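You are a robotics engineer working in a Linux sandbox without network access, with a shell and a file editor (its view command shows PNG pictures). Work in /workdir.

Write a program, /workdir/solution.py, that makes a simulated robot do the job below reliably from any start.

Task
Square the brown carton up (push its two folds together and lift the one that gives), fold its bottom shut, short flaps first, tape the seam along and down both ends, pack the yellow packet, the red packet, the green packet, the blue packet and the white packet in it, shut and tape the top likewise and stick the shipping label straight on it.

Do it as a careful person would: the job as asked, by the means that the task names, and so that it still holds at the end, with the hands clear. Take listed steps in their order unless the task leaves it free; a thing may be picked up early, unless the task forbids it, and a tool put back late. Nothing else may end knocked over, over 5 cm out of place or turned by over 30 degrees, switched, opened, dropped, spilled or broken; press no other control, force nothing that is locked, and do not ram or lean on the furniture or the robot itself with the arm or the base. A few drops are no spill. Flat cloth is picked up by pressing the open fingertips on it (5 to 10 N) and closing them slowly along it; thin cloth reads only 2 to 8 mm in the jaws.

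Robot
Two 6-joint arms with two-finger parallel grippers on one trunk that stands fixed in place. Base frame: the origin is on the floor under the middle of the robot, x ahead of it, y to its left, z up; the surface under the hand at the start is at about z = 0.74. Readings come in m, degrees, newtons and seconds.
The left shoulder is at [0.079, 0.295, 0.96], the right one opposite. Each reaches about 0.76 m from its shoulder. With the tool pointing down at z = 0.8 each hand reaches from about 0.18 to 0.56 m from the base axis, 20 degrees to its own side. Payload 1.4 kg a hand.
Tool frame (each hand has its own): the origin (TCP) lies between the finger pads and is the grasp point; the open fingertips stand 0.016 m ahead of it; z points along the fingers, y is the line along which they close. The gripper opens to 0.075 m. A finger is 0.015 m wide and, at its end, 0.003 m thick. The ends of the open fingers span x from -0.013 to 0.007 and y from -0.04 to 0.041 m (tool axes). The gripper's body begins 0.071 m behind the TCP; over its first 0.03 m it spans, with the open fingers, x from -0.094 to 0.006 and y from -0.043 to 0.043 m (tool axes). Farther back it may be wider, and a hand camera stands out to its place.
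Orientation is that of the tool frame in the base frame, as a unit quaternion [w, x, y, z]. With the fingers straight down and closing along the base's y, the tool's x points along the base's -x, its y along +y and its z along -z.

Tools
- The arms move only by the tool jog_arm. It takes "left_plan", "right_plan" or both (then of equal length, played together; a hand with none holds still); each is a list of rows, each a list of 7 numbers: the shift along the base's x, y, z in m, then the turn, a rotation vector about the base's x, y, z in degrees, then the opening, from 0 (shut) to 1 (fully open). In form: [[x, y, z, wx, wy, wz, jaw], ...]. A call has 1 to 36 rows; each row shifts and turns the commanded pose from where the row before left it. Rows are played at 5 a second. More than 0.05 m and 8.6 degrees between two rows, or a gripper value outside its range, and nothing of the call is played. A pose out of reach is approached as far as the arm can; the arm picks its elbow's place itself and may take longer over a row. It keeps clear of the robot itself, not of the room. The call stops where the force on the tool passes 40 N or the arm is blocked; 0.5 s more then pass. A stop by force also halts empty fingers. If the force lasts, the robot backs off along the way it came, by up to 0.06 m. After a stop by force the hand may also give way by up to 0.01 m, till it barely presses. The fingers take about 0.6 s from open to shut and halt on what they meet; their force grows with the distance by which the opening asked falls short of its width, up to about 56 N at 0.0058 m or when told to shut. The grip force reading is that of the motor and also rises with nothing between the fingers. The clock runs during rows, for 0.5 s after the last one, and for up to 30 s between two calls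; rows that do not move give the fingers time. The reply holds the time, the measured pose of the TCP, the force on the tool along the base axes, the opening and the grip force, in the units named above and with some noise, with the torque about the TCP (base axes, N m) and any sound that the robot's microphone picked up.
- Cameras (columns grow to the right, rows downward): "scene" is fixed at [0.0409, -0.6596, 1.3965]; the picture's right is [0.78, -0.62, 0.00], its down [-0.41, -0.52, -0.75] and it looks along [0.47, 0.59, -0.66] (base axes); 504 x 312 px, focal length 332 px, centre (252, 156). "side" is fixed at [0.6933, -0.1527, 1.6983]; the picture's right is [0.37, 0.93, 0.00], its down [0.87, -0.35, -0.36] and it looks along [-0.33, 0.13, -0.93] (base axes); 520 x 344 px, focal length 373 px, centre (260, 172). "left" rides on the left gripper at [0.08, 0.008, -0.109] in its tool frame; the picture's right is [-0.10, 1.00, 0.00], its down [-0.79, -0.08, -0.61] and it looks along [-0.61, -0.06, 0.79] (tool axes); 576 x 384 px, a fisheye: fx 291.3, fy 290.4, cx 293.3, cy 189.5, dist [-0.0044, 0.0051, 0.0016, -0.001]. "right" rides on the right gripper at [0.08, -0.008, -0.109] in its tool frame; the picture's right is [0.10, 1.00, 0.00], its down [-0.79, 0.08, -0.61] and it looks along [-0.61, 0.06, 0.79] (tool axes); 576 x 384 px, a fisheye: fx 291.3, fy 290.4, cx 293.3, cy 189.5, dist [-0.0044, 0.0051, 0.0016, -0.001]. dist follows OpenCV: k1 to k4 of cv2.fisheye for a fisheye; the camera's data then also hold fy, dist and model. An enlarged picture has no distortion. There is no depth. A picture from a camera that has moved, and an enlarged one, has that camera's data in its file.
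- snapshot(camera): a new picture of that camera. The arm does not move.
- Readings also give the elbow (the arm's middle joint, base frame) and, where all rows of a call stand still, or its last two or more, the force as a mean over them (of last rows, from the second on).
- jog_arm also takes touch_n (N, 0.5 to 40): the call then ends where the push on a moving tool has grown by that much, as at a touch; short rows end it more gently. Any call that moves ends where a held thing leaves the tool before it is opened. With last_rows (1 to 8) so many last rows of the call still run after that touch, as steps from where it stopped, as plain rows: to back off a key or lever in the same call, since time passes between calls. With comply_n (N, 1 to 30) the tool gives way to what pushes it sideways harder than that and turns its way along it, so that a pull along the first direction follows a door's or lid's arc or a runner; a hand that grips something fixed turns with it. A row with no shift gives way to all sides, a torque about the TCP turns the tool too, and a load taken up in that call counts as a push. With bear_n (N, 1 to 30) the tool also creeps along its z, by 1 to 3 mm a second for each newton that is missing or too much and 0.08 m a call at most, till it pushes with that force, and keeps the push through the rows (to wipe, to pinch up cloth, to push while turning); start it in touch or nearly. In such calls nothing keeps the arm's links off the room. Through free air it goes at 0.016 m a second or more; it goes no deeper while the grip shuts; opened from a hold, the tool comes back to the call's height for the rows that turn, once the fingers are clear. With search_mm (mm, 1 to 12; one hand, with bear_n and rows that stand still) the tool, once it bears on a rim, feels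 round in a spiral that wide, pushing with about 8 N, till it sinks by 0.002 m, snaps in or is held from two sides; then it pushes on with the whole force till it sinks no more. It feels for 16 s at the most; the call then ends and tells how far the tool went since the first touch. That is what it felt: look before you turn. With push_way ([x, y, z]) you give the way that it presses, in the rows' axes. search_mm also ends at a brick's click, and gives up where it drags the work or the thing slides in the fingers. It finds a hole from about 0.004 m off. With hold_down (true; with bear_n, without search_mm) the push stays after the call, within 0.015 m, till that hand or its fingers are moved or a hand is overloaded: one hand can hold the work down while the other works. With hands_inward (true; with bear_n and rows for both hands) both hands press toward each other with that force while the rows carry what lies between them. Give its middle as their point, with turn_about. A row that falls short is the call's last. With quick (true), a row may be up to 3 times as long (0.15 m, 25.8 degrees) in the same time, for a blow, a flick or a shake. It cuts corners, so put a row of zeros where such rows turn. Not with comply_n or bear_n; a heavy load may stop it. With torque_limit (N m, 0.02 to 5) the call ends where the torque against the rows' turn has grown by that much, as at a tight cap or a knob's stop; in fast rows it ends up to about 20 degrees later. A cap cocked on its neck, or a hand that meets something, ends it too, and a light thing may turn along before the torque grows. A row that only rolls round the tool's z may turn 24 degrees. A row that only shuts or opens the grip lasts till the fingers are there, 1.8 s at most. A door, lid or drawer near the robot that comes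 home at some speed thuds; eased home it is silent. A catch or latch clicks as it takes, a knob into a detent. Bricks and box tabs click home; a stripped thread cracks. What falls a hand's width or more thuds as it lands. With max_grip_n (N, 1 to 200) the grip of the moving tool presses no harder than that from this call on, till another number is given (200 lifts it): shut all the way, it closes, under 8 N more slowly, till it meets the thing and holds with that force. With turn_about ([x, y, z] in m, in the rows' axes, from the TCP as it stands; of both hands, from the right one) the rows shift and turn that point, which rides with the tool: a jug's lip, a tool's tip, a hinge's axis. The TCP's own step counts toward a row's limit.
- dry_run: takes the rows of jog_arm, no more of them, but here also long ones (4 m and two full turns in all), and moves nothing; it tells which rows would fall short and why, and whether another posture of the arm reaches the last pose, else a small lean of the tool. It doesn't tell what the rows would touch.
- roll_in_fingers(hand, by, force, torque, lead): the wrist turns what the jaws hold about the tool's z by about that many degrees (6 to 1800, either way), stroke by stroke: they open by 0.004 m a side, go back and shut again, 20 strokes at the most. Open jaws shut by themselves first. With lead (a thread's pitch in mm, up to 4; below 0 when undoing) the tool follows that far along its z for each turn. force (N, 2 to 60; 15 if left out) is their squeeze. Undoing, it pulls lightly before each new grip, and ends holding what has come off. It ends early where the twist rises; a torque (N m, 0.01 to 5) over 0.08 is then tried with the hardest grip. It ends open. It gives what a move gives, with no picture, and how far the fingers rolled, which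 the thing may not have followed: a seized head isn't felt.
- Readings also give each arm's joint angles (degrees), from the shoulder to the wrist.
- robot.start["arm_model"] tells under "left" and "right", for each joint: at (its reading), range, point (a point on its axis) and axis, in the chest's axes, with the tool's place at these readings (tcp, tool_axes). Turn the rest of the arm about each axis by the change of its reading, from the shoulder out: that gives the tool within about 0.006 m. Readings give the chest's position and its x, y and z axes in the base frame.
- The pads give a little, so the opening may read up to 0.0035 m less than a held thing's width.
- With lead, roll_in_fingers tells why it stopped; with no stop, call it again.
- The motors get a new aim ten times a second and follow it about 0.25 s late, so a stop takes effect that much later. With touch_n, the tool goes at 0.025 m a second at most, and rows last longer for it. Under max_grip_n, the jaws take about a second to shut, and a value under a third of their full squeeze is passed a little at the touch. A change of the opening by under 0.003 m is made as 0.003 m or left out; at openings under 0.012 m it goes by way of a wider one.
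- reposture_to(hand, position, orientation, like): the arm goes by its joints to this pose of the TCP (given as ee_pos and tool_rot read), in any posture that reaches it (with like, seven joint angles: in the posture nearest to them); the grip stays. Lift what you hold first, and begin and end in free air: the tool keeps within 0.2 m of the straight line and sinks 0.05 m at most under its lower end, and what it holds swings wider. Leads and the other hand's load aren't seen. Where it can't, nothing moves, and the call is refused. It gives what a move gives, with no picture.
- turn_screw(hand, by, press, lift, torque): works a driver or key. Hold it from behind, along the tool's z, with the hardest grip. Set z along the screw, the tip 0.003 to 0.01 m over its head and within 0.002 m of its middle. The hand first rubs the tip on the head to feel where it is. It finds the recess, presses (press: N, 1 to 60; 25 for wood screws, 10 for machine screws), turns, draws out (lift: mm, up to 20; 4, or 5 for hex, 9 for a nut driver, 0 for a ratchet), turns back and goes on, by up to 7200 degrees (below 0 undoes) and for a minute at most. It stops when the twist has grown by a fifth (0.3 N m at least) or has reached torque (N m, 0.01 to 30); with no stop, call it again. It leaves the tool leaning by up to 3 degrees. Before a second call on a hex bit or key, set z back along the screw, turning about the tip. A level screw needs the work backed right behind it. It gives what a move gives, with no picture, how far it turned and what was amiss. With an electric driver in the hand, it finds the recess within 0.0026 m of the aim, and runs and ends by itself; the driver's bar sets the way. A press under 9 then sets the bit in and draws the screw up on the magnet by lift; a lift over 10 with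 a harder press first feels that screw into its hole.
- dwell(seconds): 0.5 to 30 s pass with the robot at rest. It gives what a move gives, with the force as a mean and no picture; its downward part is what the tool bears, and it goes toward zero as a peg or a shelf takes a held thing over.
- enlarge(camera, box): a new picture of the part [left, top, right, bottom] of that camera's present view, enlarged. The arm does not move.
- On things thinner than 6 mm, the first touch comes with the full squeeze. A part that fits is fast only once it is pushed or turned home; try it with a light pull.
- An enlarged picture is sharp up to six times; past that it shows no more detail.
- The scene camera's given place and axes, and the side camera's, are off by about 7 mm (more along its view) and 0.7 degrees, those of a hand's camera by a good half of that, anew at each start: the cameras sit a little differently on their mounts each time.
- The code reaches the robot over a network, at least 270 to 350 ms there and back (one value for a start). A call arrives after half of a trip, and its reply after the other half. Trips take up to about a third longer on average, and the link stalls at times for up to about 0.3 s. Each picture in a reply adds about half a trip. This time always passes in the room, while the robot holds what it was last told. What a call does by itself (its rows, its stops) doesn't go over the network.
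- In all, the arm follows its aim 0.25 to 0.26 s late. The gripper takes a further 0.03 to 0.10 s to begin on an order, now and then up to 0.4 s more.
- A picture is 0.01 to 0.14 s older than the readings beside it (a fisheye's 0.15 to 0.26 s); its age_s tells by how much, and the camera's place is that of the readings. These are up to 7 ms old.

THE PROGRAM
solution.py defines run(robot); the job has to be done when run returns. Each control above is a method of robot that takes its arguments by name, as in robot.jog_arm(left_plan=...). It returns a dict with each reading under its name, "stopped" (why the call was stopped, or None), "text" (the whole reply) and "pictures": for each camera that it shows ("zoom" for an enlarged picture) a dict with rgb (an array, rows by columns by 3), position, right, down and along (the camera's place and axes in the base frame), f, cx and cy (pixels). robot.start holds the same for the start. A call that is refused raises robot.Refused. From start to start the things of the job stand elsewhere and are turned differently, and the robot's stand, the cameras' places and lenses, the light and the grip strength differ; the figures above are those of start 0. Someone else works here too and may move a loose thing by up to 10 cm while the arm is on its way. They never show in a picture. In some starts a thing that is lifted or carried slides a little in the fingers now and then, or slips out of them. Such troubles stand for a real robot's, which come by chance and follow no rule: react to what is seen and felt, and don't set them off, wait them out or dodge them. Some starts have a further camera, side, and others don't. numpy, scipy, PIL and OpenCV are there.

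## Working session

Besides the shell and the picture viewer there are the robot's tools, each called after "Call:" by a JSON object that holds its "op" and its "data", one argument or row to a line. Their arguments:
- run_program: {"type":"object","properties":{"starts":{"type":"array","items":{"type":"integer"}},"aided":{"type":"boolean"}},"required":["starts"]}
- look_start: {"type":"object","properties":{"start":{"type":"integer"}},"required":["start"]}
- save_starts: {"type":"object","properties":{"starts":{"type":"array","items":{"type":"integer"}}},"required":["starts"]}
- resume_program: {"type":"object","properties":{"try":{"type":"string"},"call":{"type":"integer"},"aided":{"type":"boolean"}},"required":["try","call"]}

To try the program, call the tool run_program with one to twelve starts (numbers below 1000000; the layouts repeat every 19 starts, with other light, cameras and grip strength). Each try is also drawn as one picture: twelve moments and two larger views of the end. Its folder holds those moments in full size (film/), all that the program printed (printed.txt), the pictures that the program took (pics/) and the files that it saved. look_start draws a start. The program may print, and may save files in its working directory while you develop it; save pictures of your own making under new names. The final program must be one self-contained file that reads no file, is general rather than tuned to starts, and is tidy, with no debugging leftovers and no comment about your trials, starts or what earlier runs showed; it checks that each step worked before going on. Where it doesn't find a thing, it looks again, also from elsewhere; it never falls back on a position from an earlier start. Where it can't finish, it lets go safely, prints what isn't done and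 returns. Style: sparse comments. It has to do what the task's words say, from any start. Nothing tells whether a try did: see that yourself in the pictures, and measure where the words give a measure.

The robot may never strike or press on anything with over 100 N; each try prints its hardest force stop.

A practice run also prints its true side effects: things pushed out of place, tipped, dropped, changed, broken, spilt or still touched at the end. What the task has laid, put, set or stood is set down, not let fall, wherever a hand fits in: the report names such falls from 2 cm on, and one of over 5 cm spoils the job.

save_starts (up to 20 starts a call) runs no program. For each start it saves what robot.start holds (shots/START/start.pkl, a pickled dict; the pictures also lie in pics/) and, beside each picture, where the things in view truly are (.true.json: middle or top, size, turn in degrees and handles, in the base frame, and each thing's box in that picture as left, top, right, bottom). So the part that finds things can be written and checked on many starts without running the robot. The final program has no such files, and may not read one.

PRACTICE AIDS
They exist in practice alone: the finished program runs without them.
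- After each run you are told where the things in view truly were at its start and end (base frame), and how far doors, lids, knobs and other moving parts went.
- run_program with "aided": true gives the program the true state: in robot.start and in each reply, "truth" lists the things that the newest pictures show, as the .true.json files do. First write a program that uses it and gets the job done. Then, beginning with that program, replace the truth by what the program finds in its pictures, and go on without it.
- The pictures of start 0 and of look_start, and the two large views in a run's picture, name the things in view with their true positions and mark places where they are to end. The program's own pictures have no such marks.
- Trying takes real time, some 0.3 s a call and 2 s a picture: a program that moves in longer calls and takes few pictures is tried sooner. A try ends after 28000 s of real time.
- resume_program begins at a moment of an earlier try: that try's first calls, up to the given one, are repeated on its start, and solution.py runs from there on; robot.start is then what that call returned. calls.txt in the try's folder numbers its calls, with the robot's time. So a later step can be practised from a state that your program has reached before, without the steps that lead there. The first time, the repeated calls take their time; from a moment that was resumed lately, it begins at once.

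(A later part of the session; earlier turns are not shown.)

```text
truly, at the start (base frame, m): brown carton middle [0.366, -0.123, 0.742], turned -99.0 degrees; yellow packet middle [0.327, 0.085, 0.757], turned 3.0 degrees; brown carton inside top [0.322, -0.116, 0.828], turned -99.0 degrees; red packet middle [0.303, 0.182, 0.757], turned 53.0 degrees; green packet middle [0.449, 0.051, 0.757], turned 174.0 degrees; blue packet middle [0.423, 0.161, 0.757], turned -93.0 degrees; white packet middle [0.573, -0.182, 0.757], turned 64.0 degrees; shipping label middle [0.63, 0.108, 0.815], turned -70.0 degrees; brown carton left wall middle [0.372, -0.088, 0.749], turned to 2.0 degrees (shut 90.0, open 0.0); brown carton back wall middle [0.34, -0.291, 0.752], turned to 178.0 degrees (shut 90.0, open 0.0); brown carton front bottom flap middle [0.273, -0.108, 0.742], turned to 0.0 degrees (shut 90.0, open 0.0); brown carton left bottom flap middle [0.283, -0.074, 0.749], turned to 0.0 degrees (shut 90.0, open 0.0); brown carton front top flap middle [0.459, -0.137, 0.742], turned to 0.0 degrees (shut 90.0, open 0.0); brown carton left top flap middle [0.46, -0.102, 0.749], turned to 0.0 degrees (shut 90.0, open 0.0); brown carton back bottom flap middle [0.247, -0.276, 0.752], turned to 0.0 degrees (shut 90.0, open 0.0); brown carton back top flap middle [0.433, -0.305, 0.752], turned to 0.0 degrees (shut 90.0, open 0.0)
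truly, at the end (base frame, m): brown carton middle [0.529, -0.096, 0.792], turned -41.0 degrees; shipping label middle [0.447, -0.193, 0.845], turned -130.0 degrees; red tape gun middle [0.441, -0.499, 0.769], turned 6.0 degrees; black pommel middle [0.493, 0.448, 0.754], turned 180.0 degrees; guide bush middle [0.493, 0.51, 0.749], turned -90.0 degrees; brown carton back wall middle [0.419, -0.231, 0.792], turned to 92.3 degrees (shut 90.0, open 0.0); plunger middle [0.493, 0.58, 0.786], turned -90.0 degrees; brown carton back top flap middle [0.448, -0.199, 0.843], turned to 90.1 degrees (shut 90.0, open 0.0); black pommel middle [0.573, 0.448, 0.754], turned 180.0 degrees; guide bush middle [0.573, 0.51, 0.749], turned -90.0 degrees; brown carton right top flap middle [0.532, -0.217, 0.839], turned to 89.9 degrees (shut 90.0, open 0.0); plunger middle [0.573, 0.58, 0.786], turned -90.0 degrees; brown carton left top flap middle [0.416, -0.111, 0.839], turned to 89.9 degrees (shut 90.0, open 0.0); brown carton right wall middle [0.565, -0.244, 0.792], turned to 87.7 degrees (shut 90.0, open 0.0); brown carton front top flap middle [0.5, -0.129, 0.843], turned to 90.1 degrees (shut 90.0, open 0.0); brown carton left wall middle [0.382, -0.083, 0.792], turned to 87.7 degrees (shut 90.0, open 0.0)
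truly, parts that move: brown carton left wall turns from 90 (shut) to 0 (open) degrees: 2 at the start, 2 to 135 on the way, 87.7 at the end; brown carton back wall turns from 90 (shut) to 0 (open) degrees: 178 at the start, 45 to 178 on the way, 92.3 at the end; brown carton front bottom flap turns from 90 (shut) to 0 (open) degrees: 0 at the start, -1.5 to 90.3 on the way, 90 at the end; brown carton left bottom flap turns from 90 (shut) to 0 (open) degrees: 0 at the start, 0 to 121.7 on the way, 89.7 at the end; brown carton front top flap turns from 90 (shut) to 0 (open) degrees: 0 at the start, -8.2 to 90.3 on the way, 90.1 at the end; brown carton left top flap turns from 90 (shut) to 0 (open) degrees: 0 at the start, 0 to 106.2 on the way, 89.9 at the end; brown carton back bottom flap turns from 90 (shut) to 0 (open) degrees: 0 at the start, -8.4 to 90.3 on the way, 90 at the end; brown carton back top flap turns from 90 (shut) to 0 (open) degrees: 0 at the start, -2.7 to 90.3 on the way, 90.1 at the end

start 55: the program ran to its end; ended at 1863 s after 932 calls; force stops 0; side effects: none; picture: runs/106_start55/film.png
truly, at the start (base frame, m): brown carton middle [0.349, -0.051, 0.742], turned -87.0 degrees; yellow packet middle [0.306, 0.162, 0.757], turned 61.0 degrees; brown carton inside top [0.305, -0.053, 0.828], turned -87.0 degrees; red packet middle [0.373, 0.295, 0.757], turned -109.0 degrees; green packet middle [0.449, 0.156, 0.757], turned 49.0 degrees; blue packet middle [0.499, 0.286, 0.757], turned 161.0 degrees; white packet middle [0.55, 0.058, 0.757], turned -98.0 degrees; shipping label middle [0.622, 0.228, 0.815], turned -95.0 degrees; brown carton left wall middle [0.348, -0.016, 0.749], turned to 2.0 degrees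 (shut 90.0, open 0.0); brown carton front bottom flap middle [0.256, -0.055, 0.742], turned to 0.0 degrees (shut 90.0, open 0.0); brown carton left bottom flap middle [0.258, -0.02, 0.749], turned to 0.0 degrees (shut 90.0, open 0.0); brown carton back wall middle [0.357, -0.22, 0.752], turned to 178.0 degrees (shut 90.0, open 0.0); brown carton front top flap middle [0.443, -0.046, 0.742], turned to 0.0 degrees (shut 90.0, open 0.0); brown carton left top flap middle [0.438, -0.011, 0.749], turned to 0.0 degrees (shut 90.0, open 0.0); brown carton back bottom flap middle [0.264, -0.225, 0.752], turned to 0.0 degrees (shut 90.0, open 0.0); brown carton back top flap middle [0.451, -0.216, 0.752], turned to 0.0 degrees (shut 90.0, open 0.0)
truly, at the end (base frame, m): brown carton middle [0.508, -0.098, 0.792], turned -41.0 degrees; shipping label middle [0.425, -0.197, 0.845], turned -132.0 degrees; red tape gun middle [0.468, -0.418, 0.769], turned 6.0 degrees; black pommel middle [0.493, 0.548, 0.754], turned -180.0 degrees; brown carton back wall middle [0.396, -0.231, 0.792], turned to 91.4 degrees (shut 90.0, open 0.0); brown carton back top flap middle [0.425, -0.199, 0.843], turned to 90.1 degrees (shut 90.0, open 0.0); guide bush middle [0.493, 0.61, 0.749], turned -90.0 degrees; brown carton right top flap middle [0.511, -0.217, 0.839], turned to 89.9 degrees (shut 90.0, open 0.0); plunger middle [0.493, 0.68, 0.786], turned -90.0 degrees; black pommel middle [0.573, 0.548, 0.754], turned -180.0 degrees; brown carton left top flap middle [0.394, -0.112, 0.839], turned to 89.9 degrees (shut 90.0, open 0.0); guide bush middle [0.573, 0.61, 0.749], turned -90.0 degrees; brown carton front top flap middle [0.48, -0.131, 0.843], turned to 90.1 degrees (shut 90.0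, open 0.0); plunger middle [0.573, 0.68, 0.786], turned -90.0 degrees; brown carton left wall middle [0.361, -0.084, 0.792], turned to 88.6 degrees (shut 90.0, open 0.0)
truly, parts that move: brown carton left wall turns from 90 (shut) to 0 (open) degrees: 2 at the start, 2 to 135 on the way, 88.6 at the end; brown carton front bottom flap turns from 90 (shut) to 0 (open) degrees: 0 at the start, -1.4 to 90.3 on the way, 90 at the end; brown carton left bottom flap turns from 90 (shut) to 0 (open) degrees: 0 at the start, 0 to 114.3 on the way, 89.7 at the end; brown carton back wall turns from 90 (shut) to 0 (open) degrees: 178 at the start, 45 to 178 on the way, 91.4 at the end; brown carton front top flap turns from 90 (shut) to 0 (open) degrees: 0 at the start, -8.2 to 90.3 on the way, 90.1 at the end; brown carton left top flap turns from 90 (shut) to 0 (open) degrees: 0 at the start, 0 to 107 on the way, 89.9 at the end; brown carton back bottom flap turns from 90 (shut) to 0 (open) degrees: 0 at the start, -8 to 90.3 on the way, 90 at the end; brown carton back top flap turns from 90 (shut) to 0 (open) degrees: 0 at the start, -1.6 to 90.3 on the way, 90.1 at the end

start 56: the program ran to its end; ended at 1737 s after 867 calls; force stops 0; side effects: none; picture: runs/106_start56/film.png
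truly, at the start (base frame, m): brown carton middle [0.505, -0.23, 0.742], turned -90.0 degrees; yellow packet middle [0.405, -0.02, 0.757], turned 0.0 degrees; brown carton inside top [0.46, -0.23, 0.828], turned -90.0 degrees; red packet middle [0.377, 0.146, 0.757], turned -15.0 degrees; green packet middle [0.555, -0.051, 0.757], turned -146.0 degrees; blue packet middle [0.58, 0.108, 0.757], turned -74.0 degrees; white packet middle [0.69, -0.145, 0.757], turned -88.0 degrees; shipping label middle [0.7, 0.015, 0.815], turned -90.0 degrees; brown carton left bottom flap middle [0.415, -0.195, 0.749], turned to 0.0 degrees (shut 90.0, open 0.0); brown carton front bottom flap middle [0.411, -0.23, 0.742], turned to 0.0 degrees (shut 90.0, open 0.0); brown carton left wall middle [0.505, -0.195, 0.749], turned to 2.0 degrees (shut 90.0, open 0.0); brown carton back bottom flap middle [0.411, -0.4, 0.752], turned to 0.0 degrees (shut 90.0, open 0.0); brown carton back wall middle [0.505, -0.4, 0.752], turned to 178.0 degrees (shut 90.0, open 0.0); brown carton left top flap middle [0.595, -0.195, 0.749], turned to 0.0 degrees (shut 90.0, open 0.0); brown carton front top flap middle [0.599, -0.23, 0.742], turned to 0.0 degrees (shut 90.0, open 0.0); brown carton back top flap middle [0.599, -0.4, 0.752], turned to 0.0 degrees (shut 90.0, open 0.0)
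truly, at the end (base frame, m): brown carton middle [0.498, -0.118, 0.792], turned -41.0 degrees; shipping label middle [0.416, -0.221, 0.845], turned -130.0 degrees; brown carton back wall middle [0.389, -0.253, 0.792], turned to 92.3 degrees (shut 90.0, open 0.0); brown carton back top flap middle [0.417, -0.221, 0.843], turned to 90.2 degrees (shut 90.0, open 0.0); brown carton right top flap middle [0.502, -0.238, 0.839], turned to 89.9 degrees (shut 90.0, open 0.0); red tape gun middle [0.517, -0.618, 0.769], turned 5.0 degrees; brown carton left top flap middle [0.385, -0.133, 0.839], turned to 89.9 degrees (shut 90.0, open 0.0); plunger middle [0.593, 0.48, 0.786], turned -90.0 degrees; brown carton front top flap middle [0.469, -0.15, 0.843], turned to 90.2 degrees (shut 90.0, open 0.0); guide bush middle [0.593, 0.41, 0.749], turned -90.0 degrees; brown carton left wall middle [0.351, -0.106, 0.792], turned to 87.7 degrees (shut 90.0, open 0.0); black pommel middle [0.593, 0.348, 0.754], turned 180.0 degrees
truly, parts that move: brown carton left bottom flap turns from 90 (shut) to 0 (open) degrees: 0 at the start, 0 to 118.2 on the way, 89.7 at the end; brown carton front bottom flap turns from 90 (shut) to 0 (open) degrees: 0 at the start, -1.5 to 90.3 on the way, 90 at the end; brown carton left wall turns from 90 (shut) to 0 (open) degrees: 2 at the start, 2 to 135 on the way, 87.7 at the end; brown carton back bottom flap turns from 90 (shut) to 0 (open) degrees: 0 at the start, -7.7 to 90.3 on the way, 90 at the end; brown carton back wall turns from 90 (shut) to 0 (open) degrees: 178 at the start, 45 to 178 on the way, 92.3 at the end; brown carton left top flap turns from 90 (shut) to 0 (open) degrees: 0 at the start, 0 to 106.3 on the way, 89.9 at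 the end; brown carton front top flap turns from 90 (shut) to 0 (open) degrees: 0 at the start, -7.3 to 90.3 on the way, 90.2 at the end; brown carton back top flap turns from 90 (shut) to 0 (open) degrees: 0 at the start, -2.8 to 90.3 on the way, 90.2 at the end
```

```bash
cd /workdir; for d in runs/106_*; do echo $d; grep -E '!!|STOPPED|Error|== step 19' $d/log.txt | cut -c1-200; done
```

```text
runs/106_start42
!! TROUBLE taping the bottom : the tape does not take on the left end ['seal:79', 'tape:382', 'require:26'] call 407
== step 19 end call 980 t1931
runs/106_start43
!! TROUBLE packing the yellow packet : the yellow packet is not in the fingers ['pack:82', 'pack:165', 'move:104', 'pick:67'] call 467
!! TROUBLE packing the yellow packet : left hand out of reach, approached as far as the arm can: row 14 (row 14: the arm would meet the robot's body; short by 0.009 m and 3.0 degrees) ['pack:82', 'pac
!! TROUBLE packing the yellow packet : left hand out of reach, approached as far as the arm can: row 1 (row 1: the arm would meet the robot's body; short by 0.013 m and 0.0 degrees) ['recover:115', 'l
!! TROUBLE packing the yellow packet : left hand out of reach, approached as far as the arm can: row 1 (row 1: the arm would meet the robot's body; short by 0.012 m and 0.0 degrees) ['recover:115', 'l
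STOPPED at step 9
runs/106_start44
!! TROUBLE taping the top : the tape does not cover the seam ['seal:79', 'tape:384', 'require:26'] call 694
!! TROUBLE taping the top : the tape does not cover the seam ['seal:79', 'tape:384', 'require:26'] call 803
!! TROUBLE taping the top : the tape does not cover the seam ['seal:79', 'tape:384', 'require:26'] call 918
!! TROUBLE sticking the label on : right hand out of reach, approached as far as the arm can: row 2 (row 2: joint 4 at its end (1 is at the shoulder); short by 0.008 m and 0.0 degrees) ['stick_label:9
!! TROUBLE sticking the label on : the label is nowhere to be seen ['stick_label:88', 'find:414', 'hunt:217'] call 1173
!! TROUBLE sticking the label on : the label is nowhere to be seen ['stick_label:88', 'find:414', 'hunt:217'] call 1270
!! TROUBLE sticking the label on : there is no room to take the label ['stick_label:89', 'place_for:265', 'best_place:259', 'first_that_fits:14', 'require:26'] call 1382
STOPPED at step 16
runs/106_start45
!! TROUBLE packing the yellow packet : there was no place to hand the yellow packet over ['pack:82', 'pack:166', 'make_room:194'] call 499
!! TROUBLE sticking the label on : left hand out of reach, approached as far as the arm can: row 2 (row 2: the arm would meet the robot's body; short by 0.008 m and 0.0 degrees) ['stick_label:89', 'pl
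!! TROUBLE sticking the label on : left hand out of reach, approached as far as the arm can: row 2 (row 2: the arm would meet the robot's body; short by 0.005 m and 0.0 degrees) ['stick_label:89', 'pl
!! TROUBLE sticking the label on : the carton is in no place to take the label ['stick_label:89', 'place_for:270'] call 948
== step 19 end call 1076 t2089
runs/106_start46
!! TROUBLE folding the bottom : stopped in row 21 (right hand): the force on the tool passed its limit at 52 N (the readings are from after the stop); the commanded pose is now the measured one ['fold
!! TROUBLE folding the bottom : the carton is not as expected ['fold:70', 'place_for:269', 'see_carton:250'] call 352
!! TROUBLE folding the bottom : the carton is not as expected ['recover:118', 'see_carton:250'] call 392
!! TROUBLE packing the green packet : the green packet is not in the fingers ['pack:82', 'pack:165', 'move:104', 'pick:67'] call 658
== step 19 end call 994 t1887
runs/106_start47
== step 19 end call 792 t1622
runs/106_start48
== step 19 end call 834 t1662
runs/106_start50
!! TROUBLE taping the bottom : the tape does not cover the seam ['seal:79', 'tape:384', 'require:26'] call 333
!! TROUBLE packing the red packet : the red packet has moved ['pack:82', 'pack:168', 'pick:59', 'require:26'] call 546
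!! TROUBLE packing the green packet : stopped in row 3 (right hand): the force on the tool passed its limit at 53 N (the readings are from after the stop); the commanded pose is now the measured one [
!! TROUBLE packing the green packet : the green packet has moved ['pack:82', 'pack:168', 'pick:59', 'require:26'] call 673
!! TROUBLE packing the white packet : the white packet is not seen in the carton ['pack:82', 'pack:182', 'require:26'] call 807
!! TROUBLE folding the top : stopped in row 3 (left hand): the force on the tool passed its limit at 53 N (the readings are from after the stop); the commanded pose is now the measured one ['fold:70',
!! TROUBLE folding the top : stopped in row 3 (left hand): the force on the tool passed its limit at 45 N (the readings are from after the stop); the commanded pose is now the measured one ['fold:70',
!! TROUBLE folding the top : the carton is not as expected ['recover:118', 'see_carton:250'] call 964
!! TROUBLE folding the top : left hand out of reach, approached as far as the arm can: row 9 (row 9: the arm would meet the other arm; short by 0.01 m and 3.0 degrees) ['fold:70', 'place_for:268', 'sl
STOPPED at step 14
runs/106_start51
== step 19 end call 740 t1547
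runs/106_start52
== step 19 end call 872 t1678
runs/106_start55
!! TROUBLE taping the bottom : the tape does not take on the left end ['seal:79', 'tape:382', 'require:26'] call 374
== step 19 end call 932 t1863
runs/106_start56
== step 19 end call 867 t1736
```

```bash
cd /workdir; ./lc 106_start43 '== step 2' 14 170; echo ...; ./lc 106_start43 '== step 9' 40 330
```

```text
== step 2 making room call 143 t215
 #147 see yellow True [0.319 0.007] err[ 4 -2 0] dyaw0.5
 #163 see green True [0.472 0.009] err[1 0 0] dyaw0.1
 #174 see white True [ 0.639 -0.172] err[ 0 -3 0] dyaw0.9
 #185 see white True [ 0.355 -0.152] err[ 2 -4 0] dyaw0.6 tilt2
== step 3 squaring the carton call 195 t324
 #207 fit True q0.93 (0.413 -0.281 -94 sh87 L e0 n0 f0) err[ 3 -3 1] dyaw-0.7 tilt0 bW=178
 #223 fit True q0.85 (0.409 -0.300 -95 sh8 L e0 n0 f0) err[ 2 -4 -1] dyaw-0.8 tilt0 bW=98 lW=82 rW=82
 #242 fit True q0.82 (0.413 -0.325 -94 sh-1 L e0 n0 f0) err[ 2 -5 -1] dyaw-0.0 tilt0 bW=90 lW=90 rW=90
 now (0.413 -0.325 -94 sh-1 L e0 n0 f0) err[ 2 -5 -1] dyaw-0.0 tilt0 bW=90 lW=90 rW=90
== step 4 standing it up call 245 t451
 #257 fit True q0.83 (0.421 -0.278 -90 sh-1 L e0 n0 f0) err[ 4 -2 -1] dyaw0.1 tilt0 bW=90 lW=90 rW=90
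 #280 fit True q0.91 (0.414 -0.173 -40 sh1 S e0 n0 f0) err[ 3 -1 -1] dyaw0.8 bW=90 lW=90 rW=90
 now (0.414 -0.173 -40 sh1 S e0 n0 f0) err[ 3 -1 -1] dyaw0.8 bW=90 lW=90 rW=90
...
== step 9 packing the yellow packet call 461 t916
 #465 see yellow True [0.33 0.051] err[ 2 -1 0] dyaw-0.2
!! TROUBLE packing the yellow packet : the yellow packet is not in the fingers ['pack:82', 'pack:165', 'move:104', 'pick:67'] call 467
 t936 l p[0.316 0.036 0.776] e[-13. -16. 11.] er6.7 F[-0.2 -3.9 17.7] o0.0092 g12 q[ 39 40 101 38 83 39]
 t936 r p[ 0.266 -0.471 1.002] e[-4. -0. 2.] er0.8 F[-1.1 0.9 1.3] o0.0749 g0 q[-35 7 92 80 89 -35]
 #484 fit True q0.88 (0.439 -0.175 -40 sh0 SF e0 n0 f0) err[ 6 -3 1] dyaw1.0
 #497 see yellow True [0.389 0.016] err[ 3 -2 0] dyaw-0.3
 >> 982s ["left hand out of reach, approached as far as the arm can: row 14 (row 14: the arm would meet the robot's body; short by 0.009 m and 3.0 degrees)"]
!! TROUBLE packing the yellow packet : left hand out of reach, approached as far as the arm can: row 14 (row 14: the arm would meet the robot's body; short by 0.009 m and 3.0 degrees) ['pack:82', 'pack:165', 'move:104', 'pick:57', 'travel:232', 'play:112'] call 498
 t982 l p[0.324 0.024 0.833] e[0. 0. 0.] er0.0 F[-1.6 2.3 1.8] o0.0749 g0 q[ 61 19 129 4 134 49]
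 t982 r p[ 0.269 -0.472 1.003] e[0. 0. 0.] er0.0 F[-0.9 1.1 -1.2] o0.0749 g0 q[-35 8 92 80 89 -34]
 >> 984s ["left hand out of reach, approached as far as the arm can: row 1 (row 1: the arm would meet the robot's body; short by 0.013 m and 0.0 degrees)"]
!! TROUBLE packing the yellow packet : left hand out of reach, approached as far as the arm can: row 1 (row 1: the arm would meet the robot's body; short by 0.013 m and 0.0 degrees) ['recover:115', 'let_go:105', 'withdraw:260', 'move:116', 'play:112'] call 501
 t984 l p[0.325 0.024 0.833] e[0. 0. 0.] er0.0 F[-1.6 3.1 3.2] o0.0749 g0 q[ 61 19 129 4 134 49]
 t984 r p[ 0.269 -0.472 1.003] e[0. 0. 0.] er0.0 F[-1.1 1.4 -1.8] o0.0749 g0 q[-35 8 92 80 89 -34]
 >> 986s ["left hand out of reach, approached as far as the arm can: row 1 (row 1: the arm would meet the robot's body; short by 0.012 m and 0.0 degrees)"]
!! TROUBLE packing the yellow packet : left hand out of reach, approached as far as the arm can: row 1 (row 1: the arm would meet the robot's body; short by 0.012 m and 0.0 degrees) ['recover:115', 'let_go:105', 'withdraw:260', 'move:116', 'play:112'] call 504
 t986 l p[0.325 0.024 0.833] e[0. 0. 0.] er0.0 F[-1.6 1.7 2.5] o0.0749 g0 q[ 61 19 129 4 134 49]
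 t986 r p[ 0.269 -0.472 1.003] e[0. 0. 0.] er0.0 F[-1.7 0.5 -1.2] o0.0749 g0 q[-35 8 92 80 89 -34]
 now (0.439 -0.175 -40 sh0 SF e0 n0 f0) err[ 5 -3 1] dyaw1.0 
STOPPED at step 9
```

```bash
cd /workdir; ./lc 106_start50 '== step 8' 60 220 | grep -v "^ t[0-9]"
```

```text
== step 8 standing it on its bottom call 463 t895
 #482 fit True q0.85 (0.435 -0.173 -41 sh0 SF e0 n0 f0) err[ 3 -2 1] dyaw0.4 bW=90 lW=90 rW=90
 on_top tape 0.00
 on_top lit 0.01
 now (0.435 -0.173 -41 sh0 SF e0 n0 f0) err[ 3 -2 1] dyaw0.4 bW=90 lW=90 rW=90
== step 9 packing the yellow packet call 485 t942
 #495 see yellow True [0.236 0.096] err[-1 2 0] dyaw-0.5
 #506 see yellow True [0.252 0.103] err[-2 2 0] dyaw-0.5
 coloured 0.45
 now (0.435 -0.173 -41 sh0 SF e0 n0 f0) err[ 4 -2 1] dyaw0.4 bW=90 rW=90
== step 10 packing the red packet call 519 t1022
 #529 see red True [0.251 0.259] err[0 1 0] dyaw-0.7
 #540 see red False 
 #546 see red True [0.227 0.087] err[-2 1 0] dyaw0.2
!! TROUBLE packing the red packet : the red packet has moved ['pack:82', 'pack:168', 'pick:59', 'require:26'] call 546
 #555 fit True q0.80 (0.436 -0.171 -41 sh0 SF e0 n0 f0) err[4 0 1] dyaw0.2 bW=90 lW=90 rW=90
 #565 see red True [0.226 0.088] err[-3 2 0] dyaw0.3
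 #576 see red True [0.253 0.071] err[-1 0 0] dyaw-0.1
 coloured 0.55
 now (0.436 -0.171 -41 sh0 SF e0 n0 f0) err[4 0 1] dyaw0.2 bW=90 rW=90
== step 11 packing the green packet call 589 t1169
 #599 see green True [0.383 0.135] err[2 1 0] dyaw-0.3
 #610 see green True [0.354 0.123] err[-1 0 0] dyaw0.3
!! TROUBLE packing the green packet : stopped in row 3 (right hand): the force on the tool passed its limit at 53 N (the readings are from after the stop); the commanded pose is now the measured one ['pack:82', 'pack:176
 #638 fit False q0.26 (0.436 -0.171 -41 sh0 SF e0 n0 f0) err[35 19 1] dyaw-18.8 bW=90 fT=34 lW=90 rW=90
 #646 fit True q0.61 (0.385 -0.265 -21 sh0 SF e0 n0 f0) err[ 4 -5 1] dyaw0.9 bW=90 fT=34 lW=90 rW=90
 #656 fit True q0.60 (0.385 -0.265 -21 sh0 SF e0 n0 f0) err[ 4 -5 1] dyaw0.7 bW=90 fT=34 lW=90 rW=90
 #661 see green False 
 #673 see green False 
 #673 see green False 
 #673 see green False 
 #673 see green True [ 0.488 -0.009] err[1 0 0] dyaw-25.7 tilt90
!! TROUBLE packing the green packet : the green packet has moved ['pack:82', 'pack:168', 'pick:59', 'require:26'] call 673
 #688 fit True q0.73 (0.385 -0.262 -21 sh0 SF e0 n0 f0) err[ 4 -2 1] dyaw0.8 bW=90 fT=34 lW=90 rW=90
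 #698 see green False 
 #716 see green False 
 #716 see green False 
 #716 see green True [ 0.489 -0.008] err[2 1 0] dyaw-24.7 tilt90
 #728 see green False 
 #734 see green False 
 #734 see green False 
 #734 see green True [0.375 0.022] err[1 0 0] dyaw-76.3 tilt90
 coloured 0.45
 now (0.385 -0.262 -21 sh0 SF e0 n0 f0) err[ 3 -4 1] dyaw-0.2 bW=90 fT=26 lW=90 rW=90
== step 12 packing the blue packet call 748 t1462
 #752 see blue True [0.444 0.251] err[-1 2 0] dyaw-0.3
 #763 see blue True [0.33 0.148] err[-1 0 0] dyaw-0.3
 coloured 0.43
 now (0.385 -0.262 -21 sh0 SF e0 n0 f0) err[ 3 -4 1] dyaw-0.2 bW=90 fT=26 lW=90 rW=90
== step 13 packing the white packet call 776 t1524
 #786 see white True [0.46 0.12] err[2 2 0] dyaw-0.3
 #797 see white True [0.428 0.073] err[0 0 0] dyaw-0.1
 coloured 0.22
!! TROUBLE packing the white packet : the white packet is not seen in the carton ['pack:82', 'pack:182', 'require:26'] call 807
```

```bash
cd /workdir; wc -l src/*.py; cat src/job.py src/rig.py
```

```text
   162 src/arm.py
   455 src/carton.py
   215 src/eyes.py
   166 src/geo.py
   142 src/job.py
   260 src/rig.py
   266 src/room.py
   115 src/shapes.py
   184 src/sight.py
   471 src/things.py
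  2436 total
from things import *

# ---------------------------------------------------------------- the job


class Job:
    def __init__(self, robot):
        self.rig = Rig(robot)
        self.room = Room(self.rig)
        self.carton, self.packets, self.tape, self.label = (
            work(self.rig, self.room) for work in (CartonWork, PacketWork, TapeWork, LabelWork))
        self.spot, self.tours = None, 0

    def steps(self):
        packing = [(f'packing the {colour} packet', self.pack, colour) for colour in COLOURS]
        return [('looking round', self.look_round), ('laying the tape gun ready', self.ready_gun), ('making room', self.make_room),
                ('squaring the carton', self.carton.square), ('standing it up', self.stand_up),
                ('folding the bottom', self.fold), ('taping the bottom', self.seal),
                ('turning it over', self.flip), ('standing it on its bottom', self.stand_up), *packing,
                ('folding the top', self.fold), ('taping the top', self.seal),
                ('sticking the label on', self.stick_label), ('putting the tape gun back', self.tape.turn_back),
                ('clearing the hands', self.let_go)]

    def look_round(self):
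        room = self.room
        pictures, self.tours = room.tour(4 * (self.tours > 0)), self.tours + 1
        room.eyes.calibrate(pictures)
        room.survey(pictures)

    def hand_sweep(self, h):
        """The spheres that this hand will pass through in squaring the carton."""
        work, flat, loose = self.carton, self.room.carton, ('gun', *COLOURS)
        place = work.best_place(lambda c: work.squaring_ease(c, loose), flat, (flat.yaw, -80, -90), 'square the carton', loose)
        path = np.array(work.squaring(h, place, loose)[1].path())
        return self.rig.arm[h].balls(self.rig.arm[h].ik(path)[0], hand_balls(0)).reshape(-1, 4)

    def ready_gun(self):
        self.rig.park('left')
        self.tape.turn_ready(self.hand_sweep('right'))

    def make_room(self):
        room = self.room
        y = np.clip(apply(room.where['gun'], ROLL)[1] + 0.25, -0.175, -0.15)
        self.spot = Carton(np.interp(room.edge, (0.15, 0.31), (0.39, 0.42)), y, -41, standing=True)
        sweep = self.hand_sweep('left')
        sweep = sweep[sweep[:, 2] - sweep[:, 3] < TABLE + 0.06]

        def in_the_way(places, size):
            rim = apply(places, traced(rectangle(-0.5, 0.5, -0.5, 0.5, 0.5), 4) * size)
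            under_hand = gap(np.concatenate([rim, 0 * rim[..., :1]], -1), sweep) < 0.012
            return under_hand | ((rim[..., 1] < y + 0.175) & (rim[..., 0] < self.spot.x + 0.23)).any(-1)

        self.packets.clear_away(in_the_way)

    def stand_up(self):
        self.carton.stand_up(self.spot)

    def flip(self):
        self.spot = replace(self.spot, x=0.435)
        self.carton.flip(replace(self.spot, x=0.42, yaw=-75))

    def fold(self):
        room, tape = self.room, self.tape

        def ease(carton):
            return min(tape.ease(carton), self.carton.ease(carton)) if apart(carton, self.spot) < 0.06 else -1

        if room.carton.floored:
            room.see_carton()
        self.carton.place_for(ease, self.spot, (-35, -40, -45), 'tape it')
        gun = room.where['gun']
        if tape.reach(gun, TAPING) < 3 or box_gap(carried(gun, GUN_BALLS), room.carton.boxes()) < 0.03:
            tape.bring(tape.rest)
        self.carton.fold_flaps()

    def seal(self):
        if min(self.room.carton.near, self.room.carton.far) < 80 or 'left' in self.rig.idle:
            self.fold()
        self.tape.tape()

    def pack(self, colour):
        self.packets.pack(colour)

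    def stick_label(self):
        label = self.label
        place = label.on_carton()
        if place is None:
            label.find()
            self.carton.place_for(lambda carton: label.best_way(carton)[0], self.room.carton, (-40, -55, -70, -85), 'take the label')
            label.lay()
            place = label.on_carton()
        require(place is not None, 'the label is not on the carton')
        label.press_on(place)

    def let_go(self):
        """Draws the hands back from what they touch, sets down what they carry and parks them."""
        rig, room = self.rig, self.room
        if room.carton and room.carton.standing and room.carton.near > 80:
            room.guesses = [replace(room.carton, near=51, far=51), room.carton]
            rig.things['carton'] = room.carton.boxes() + room.guesses[0].boxes()
        if self.tape.grasp is not None:
            self.tape.lift()
        for h in HANDS:
            if not rig.load[h].weight:
                rig.withdraw(h)
        if self.packets.held:
            self.packets.free_hand()
        if self.tape.grasp is not None:
            self.tape.free_hand()
        for h in sorted(HANDS, key=lambda h: -rig.tool(h)[2, 3]):
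            rig.park(h)

    def recover(self):
        room = self.room
        self.let_go()
        if room.carton and self.spot:
            guess = (room.guesses or [room.carton])[0]
            room.see_carton(HANDS, ['shear'] * (not guess.floored and guess.ends < 30) + ['near', 'far'] * (guess.ends > 30))
        for name in sorted(room.missing):
            room.hunt(name)

    def attempt(self, what, step, *args, mend=None):
        """Does a step; after trouble, takes stock and tries again."""
        for turn in range(8):
            try:
                if turn:
                    (mend or self.recover)()
                step(*args)
                return True
            except Trouble as trouble:
                print(f'{what}: {trouble}')
        return False


def run(robot):
    job = Job(robot)
    steps = job.steps()
    for k, step in enumerate(steps):
        if not job.attempt(*step):
            print('Not done:', ', '.join(what for what, *_ in steps[k:]))
            job.attempt('letting go', job.let_go, mend=job.let_go)
            return
from arm import *

# ---------------------------------------------------------------- motion

NO_BALLS = np.zeros((0, 4))
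PARK = {h: pose((0.27, -0.47 * SIDE[h], 1.0), DOWN) for h in HANDS}


class Press:
    """A tool pose at which a point (the fingertip if none is given) is to exert a force."""

    def __init__(self, T, force, point=None):
        self.T, self.force = T, force
        self.point = apply(T, FINGERTIP) if point is None else point


class Load:
    """What a hand carries, in its tool frame."""

    def __init__(self, balls=NO_BALLS, weight=0.0, middle=np.zeros(3)):
        self.balls, self.weight, self.middle = balls, weight, middle


class Rig:
    """Both arms. Poses given and returned are true ones; the joints' offsets are allowed for here."""

    def __init__(self, robot):
        self.robot, self.reply = robot, robot.start
        self.arm = {h: Arm(h, self.reply['arm_model'][h], vec(*self.reply['chest position'])) for h in HANDS}
        self.sent = {h: self.read(h) for h in HANDS}
        self.unsure = {h: False for h in HANDS}
        self.jaw = {h: min(self.opening(h), STROKE) for h in HANDS}
        self.load = {h: Load() for h in HANDS}
        self.things, self.heard, self.idle = {}, [], set(HANDS)
        self.rng = np.random.default_rng(0)

    def call(self, name, **args):
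        try:
            reply = getattr(self.robot, name)(**args)
        except self.robot.Refused as refusal:
            raise Trouble(f'{name} was refused: {refusal}') from None
        if 'left_ee_pos' in reply:
            self.reply = reply
        self.heard += re.findall(r'heard: (.*)', reply.get('text') or '')
        return reply

    def read(self, h):
        w, x, y, z = self.reply[h + '_tool_rot']
        return pose(self.reply[h + '_ee_pos'] + self.arm[h].shift, Rotation.from_quat([x, y, z, w]).as_matrix())

    def correct(self, h, offset, shift):
        arm = self.arm[h]
        self.sent[h] = shifted(self.sent[h], shift - arm.shift)
        arm.base, arm.offset, arm.shift = arm.base + shift - arm.shift, offset, shift

    def joints(self, h):
        return self.arm[h].true(self.arm[h].ik(self.read(h))[0])

    def aimed(self, h):
        return self.arm[h].true(self.arm[h].ik(self.sent[h])[0])

    def tool(self, h):
        return self.arm[h].fk(self.joints(h))

    def opening(self, h):
        return self.reply[h + '_opening']

    def force(self, h):
        return vec(*self.reply[h + '_ft_force'])

    def lead(self, h, q):
        arm, load = self.arm[h], self.load[h]
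        return arm.give(q, apply(arm.fk(q), load.middle), Z * load.weight) if load.weight else 0

    def command(self, h, goal):
        arm = self.arm[h]
        T = goal.T if isinstance(goal, Press) else goal
        q, margin = arm.ik(T)
        if margin < 1:
            near = arm.nearest(T, keep=1.5)
            q, margin = arm.ik(near)
            if margin < 0 or angle(T, near) > 20:
                raise Trouble(f'the {h} hand cannot reach {T[:3, 3].round(3)}')
        lead = self.lead(h, q) + (arm.give(q, goal.point, goal.force) if isinstance(goal, Press) else 0)
        return arm.fk(arm.motor(q, lead))

    def play(self, paths, jaw=None, step=0.03, turn=7.0, hold=0, **options):
        """Plays commanded poses, the same number for each hand."""
        self.jaw.update({h: w for h, w in (jaw or {}).items() if w is not None})
        self.idle -= set(paths)
        track = {h: [self.sent[h]] for h in paths}
        for ends in zip(*paths.values()):
            legs = [(h, track[h][-1], end) for h, end in zip(paths, ends)]
            n = max(max(norm((b - a)[:3, 3]) / step, angle(a, b) / turn, 1) for _, a, b in legs)
            n = math.ceil(n - 1e-6)
            for h, a, b in legs:
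                track[h] += [blend(a, b, (k + 1) / n) for k in range(n)]
        for h in track:
            track[h] += track[h][-1:] * hold
        for first in range(0, len(next(iter(track.values()))) - 1, 36):
            plans = {}
            for h, poses in track.items():
                part = poses[first:first + 37]
                plans[h + '_plan'] = [[*map(float, (b - a)[:3, 3]), *map(float, np.degrees(logr(b[:3, :3] @ a[:3, :3].T))),
                                       float(min(1.0, self.jaw[h] / STROKE))] for a, b in zip(part, part[1:])]
                self.sent[h] = part[-1]
            reply = self.call('jog_arm', **plans, **options)
            short = re.search(r'.*out of reach.*', reply['text'])
            if reply['stopped'] or short:
                for h in HANDS:
                    self.sent[h], self.unsure[h] = self.read(h), True
                raise Trouble(reply['stopped'] or short.group())

    def move(self, h, goals, jaw=None, **options):
        goals = goals if isinstance(goals, list) else [goals]
        self.play({h: [self.command(h, g) for g in goals]}, {h: jaw}, **options)

    def move_both(self, pairs, **options):
        self.play({h: [self.command(h, pair[k]) for pair in pairs] for k, h in enumerate(HANDS)}, **options)

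    def grip(self, h, jaw, force=None, hold=3):
        options = {} if force is None else {'max_grip_n': force}
        self.play({h: [self.sent[h]]}, {h: jaw}, hold=hold, **options)
        return self.opening(h)

    def settle(self, h, T, within=0.002):
        """Takes out what the soft joints trail; for free air."""
        now = self.tool(h)
        if norm((T - now)[:3, 3]) > within:
            self.play({h: [pose(self.sent[h][:3, 3] + 0.8 * (T - now)[:3, 3], self.sent[h][:3, :3])]})

    def weigh(self, h, T):
        """Corrects the load's weight by the sag at T, reached from both sides to cancel the friction."""
        arm, load, sag = self.arm[h], self.load[h], 0
        for side in (-1, 1):
            self.move(h, [shifted(T, Z * 0.02 * side), T], step=0.01, hold=1)
            sag += (T - self.tool(h))[2, 3] / 2
        q = arm.ik(T)[0]
        load.weight *= np.clip(1 + sag / (arm.fk(q + self.lead(h, q)) - T)[2, 3], 0.6, 1.4)

    def boxes(self, ignore=()):
        return [box for name, boxes in self.things.items() if name not in ignore for box in boxes]

    def clearance(self, h, q, jaw=None, ignore=(), other=True, load=None, floor=TABLE):
        """Clearance of the arm at joints q from the table, the things, the trunk and the other arm."""
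        arm, load = self.arm[h], self.load[h].balls if load is None else load
        hull = arm.balls(q)
        fine = arm.balls(q, np.vstack([hand_balls(self.jaw[h] if jaw is None else jaw), load]))[..., 4:, :]
        room = np.minimum(box_gap(fine, self.boxes(ignore)), (fine[..., 2] - fine[..., 3]).min(-1) - floor)
        room = np.minimum(room, trunk_gap(np.concatenate([hull[..., 4:, :], fine[..., 11:, :]], -2)))
        room = np.minimum(room, gap(hull[..., :3, :], hull[..., 15:, :]) - 0.025)
        if other:
            o = OTHER[h]
            theirs = self.arm[o].balls(self.aimed(o), np.vstack([HULL_BALLS, self.load[o].balls]))
            room = np.minimum(room, gap(arm.balls(q, np.vstack([HULL_BALLS, load])), theirs) - 0.02)
        return room

    def ease(self, h, poses, jaw=STROKE, ignore=(), load=NO_BALLS, floor=TABLE - 0.03):
        """The least margin along a path, or along each of several: degrees at the joints, millimetres from things."""
        q, margin = self.arm[h].ik(np.array([g.T if isinstance(g, Press) else g for g in poses]))
        ease = margin.min(-1, keepdims=True)
        within = ease[..., 0] > 0
        room = self.clearance(h, q[within], jaw, ignore, False, load, floor)
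        ease[within] = np.minimum(ease[within], 1000 * room.min(-1, keepdims=True))
        return ease[..., 0]

    def route(self, h, a, b, margin, **what):
        """A list of postures from a to b with free straight joint moves between them, or None."""
        arm, ends = self.arm[h], np.array([a, b])
        at_ends = self.clearance(h, ends, **what)

        def free(p, q):
            path = np.linspace(p, q, int(np.abs(q - p).max() / 2.5) + 2)
            allowed = (at_ends - 0.002 + 0.0006 * np.abs(path[:, None] - ends).max(-1)).min(-1)
            return (self.clearance(h, path, **what) >= np.minimum(allowed, margin)).all()

        if free(a, b):
            return [a, b]
        away = [arm.nearest(shifted(backed(T, back), Z * up)) for T in arm.fk(ends)
                for back, up in ((0.04, 0), (0.1, 0), (0, 0.04), (0, 0.09), (0, 0.15), (0, 0.22), (0.05, 0.1))]
        away, reach = arm.ik(np.array(away))
        wild = a + self.rng.uniform(0, 1, (400, 1)) * (b - a) + self.rng.normal(0, 1, (400, 6)) * (20, 25, 25, 30, 25, 25)
        wild = wild[(arm.margin(wild) > 6) & (wild[:, 2] > 35) & (np.abs(wild[:, 4] - 90) < 70)]
        wild = wild[(np.abs(arm.ik(arm.fk(wild))[0] - wild).max(-1) < 1) & (arm.fk(wild)[:, 2, 2] < 0)]
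        nodes = np.vstack([ends, away[reach > 3.5], wild[self.clearance(h, wild, **what) > margin + 0.01][:70]])
        cost = norm((nodes[:, None] - nodes) * (1.5, 1.5, 1, 0.7, 0.7, 0.4)) + 8
        known = set()
        for _ in range(400):
            before = dijkstra(cost, directed=False, indices=1, return_predecessors=True)[1]
            if before[0] < 0:
                break
            chain = [0]
            while chain[-1] != 1:
                chain.append(before[chain[-1]])
            for i, j in zip(chain, chain[1:]):
                if (i, j) not in known and not free(nodes[i], nodes[j]):
                    cost[i, j] = cost[j, i] = 0
                    break
                known.add((i, j))
            else:
                return list(nodes[chain])
        return None

    def travel(self, h, goal, jaw=None, ignore=(), step=0.045):
        """Goes round everything to a pose or a posture."""
        arm = self.arm[h]
        if goal.shape == (4, 4):
            goal, margin = arm.ik(arm.nearest(goal, keep=2))
            if margin < 0:
                raise Trouble(f'the {h} hand cannot get there')
        what = dict(jaw=self.opening(h) if jaw is None else jaw, ignore=ignore)
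        o = OTHER[h]
        if o in self.idle and gap(arm.balls(np.linspace(self.joints(h), goal, 8)), self.arm[o].balls(self.aimed(o))).min() < 0.045:
            self.idle.clear()
            self.park(o)
        for margin in (0.025, 0.01, 0.002):
            route = self.route(h, self.joints(h), goal, margin, **what)
            if route:
                break
        else:
            raise Trouble(f'no free way for the {h} hand')
        poses = [self.sent[h]] * (2 if what['jaw'] < self.opening(h) - 0.01 else 0)
        for p, q in zip(route, route[1:]):
            line = np.linspace(p, q, 60)
            line = arm.fk(arm.motor(line, self.lead(h, line)))
            last = line[0]
            for T, after in zip(line[1:], line[2:]):
                if norm((after - last)[:3, 3]) > step or angle(after, last) > 8:
                    poses.append(T)
                    last = T
            poses.append(line[-1])
        self.play({h: poses}, {h: jaw}, step=0.049, turn=8.5)
        if self.unsure[h] or norm((self.read(h) - self.sent[h])[:3, 3]) > 0.03:
            x, y, z, w = map(float, Rotation.from_matrix(self.sent[h][:3, :3]).as_quat())
            self.call('reposture_to', hand=h, position=[*map(float, self.sent[h][:3, 3] - arm.shift)],
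                      orientation=[w, x, y, z], like=[*map(float, self.reply[h + '_joint angles'])])
            self.unsure[h] = False

    def travel_both(self, pair, jaws=(None, None), ignore=()):
        goals, jaws = dict(zip(HANDS, pair)), dict(zip(HANDS, jaws))
        postures = {h: self.arm[h].ik(goals[h])[0] for h in HANDS}
        apart = {h: gap(self.arm[h].balls(postures[h]), self.arm[OTHER[h]].balls(self.aimed(OTHER[h]))) for h in HANDS}
        first = max(HANDS, key=apart.get)
        if apart[first] < 0.04:
            self.park(OTHER[first])
        self.idle.clear()
        for h in (first, OTHER[first]):
            self.travel(h, goals[h], jaws[h], ignore)

    def park(self, h):
        if norm((self.tool(h) - PARK[h])[:3, 3]) > 0.03:
            self.travel(h, PARK[h])

    def withdraw(self, h):
        """Lets go of card and backs off."""
        if self.jaw[h] == 0 and self.opening(h) > 0.0012:
            self.grip(h, min(self.opening(h) + 0.03, STROKE))
        self.load[h] = Load()
        if self.clearance(h, self.joints(h), other=False) < 0.02:
            self.move(h, self.arm[h].nearest(shifted(backed(self.tool(h), 0.035), Z * 0.05)), step=0.015)
```

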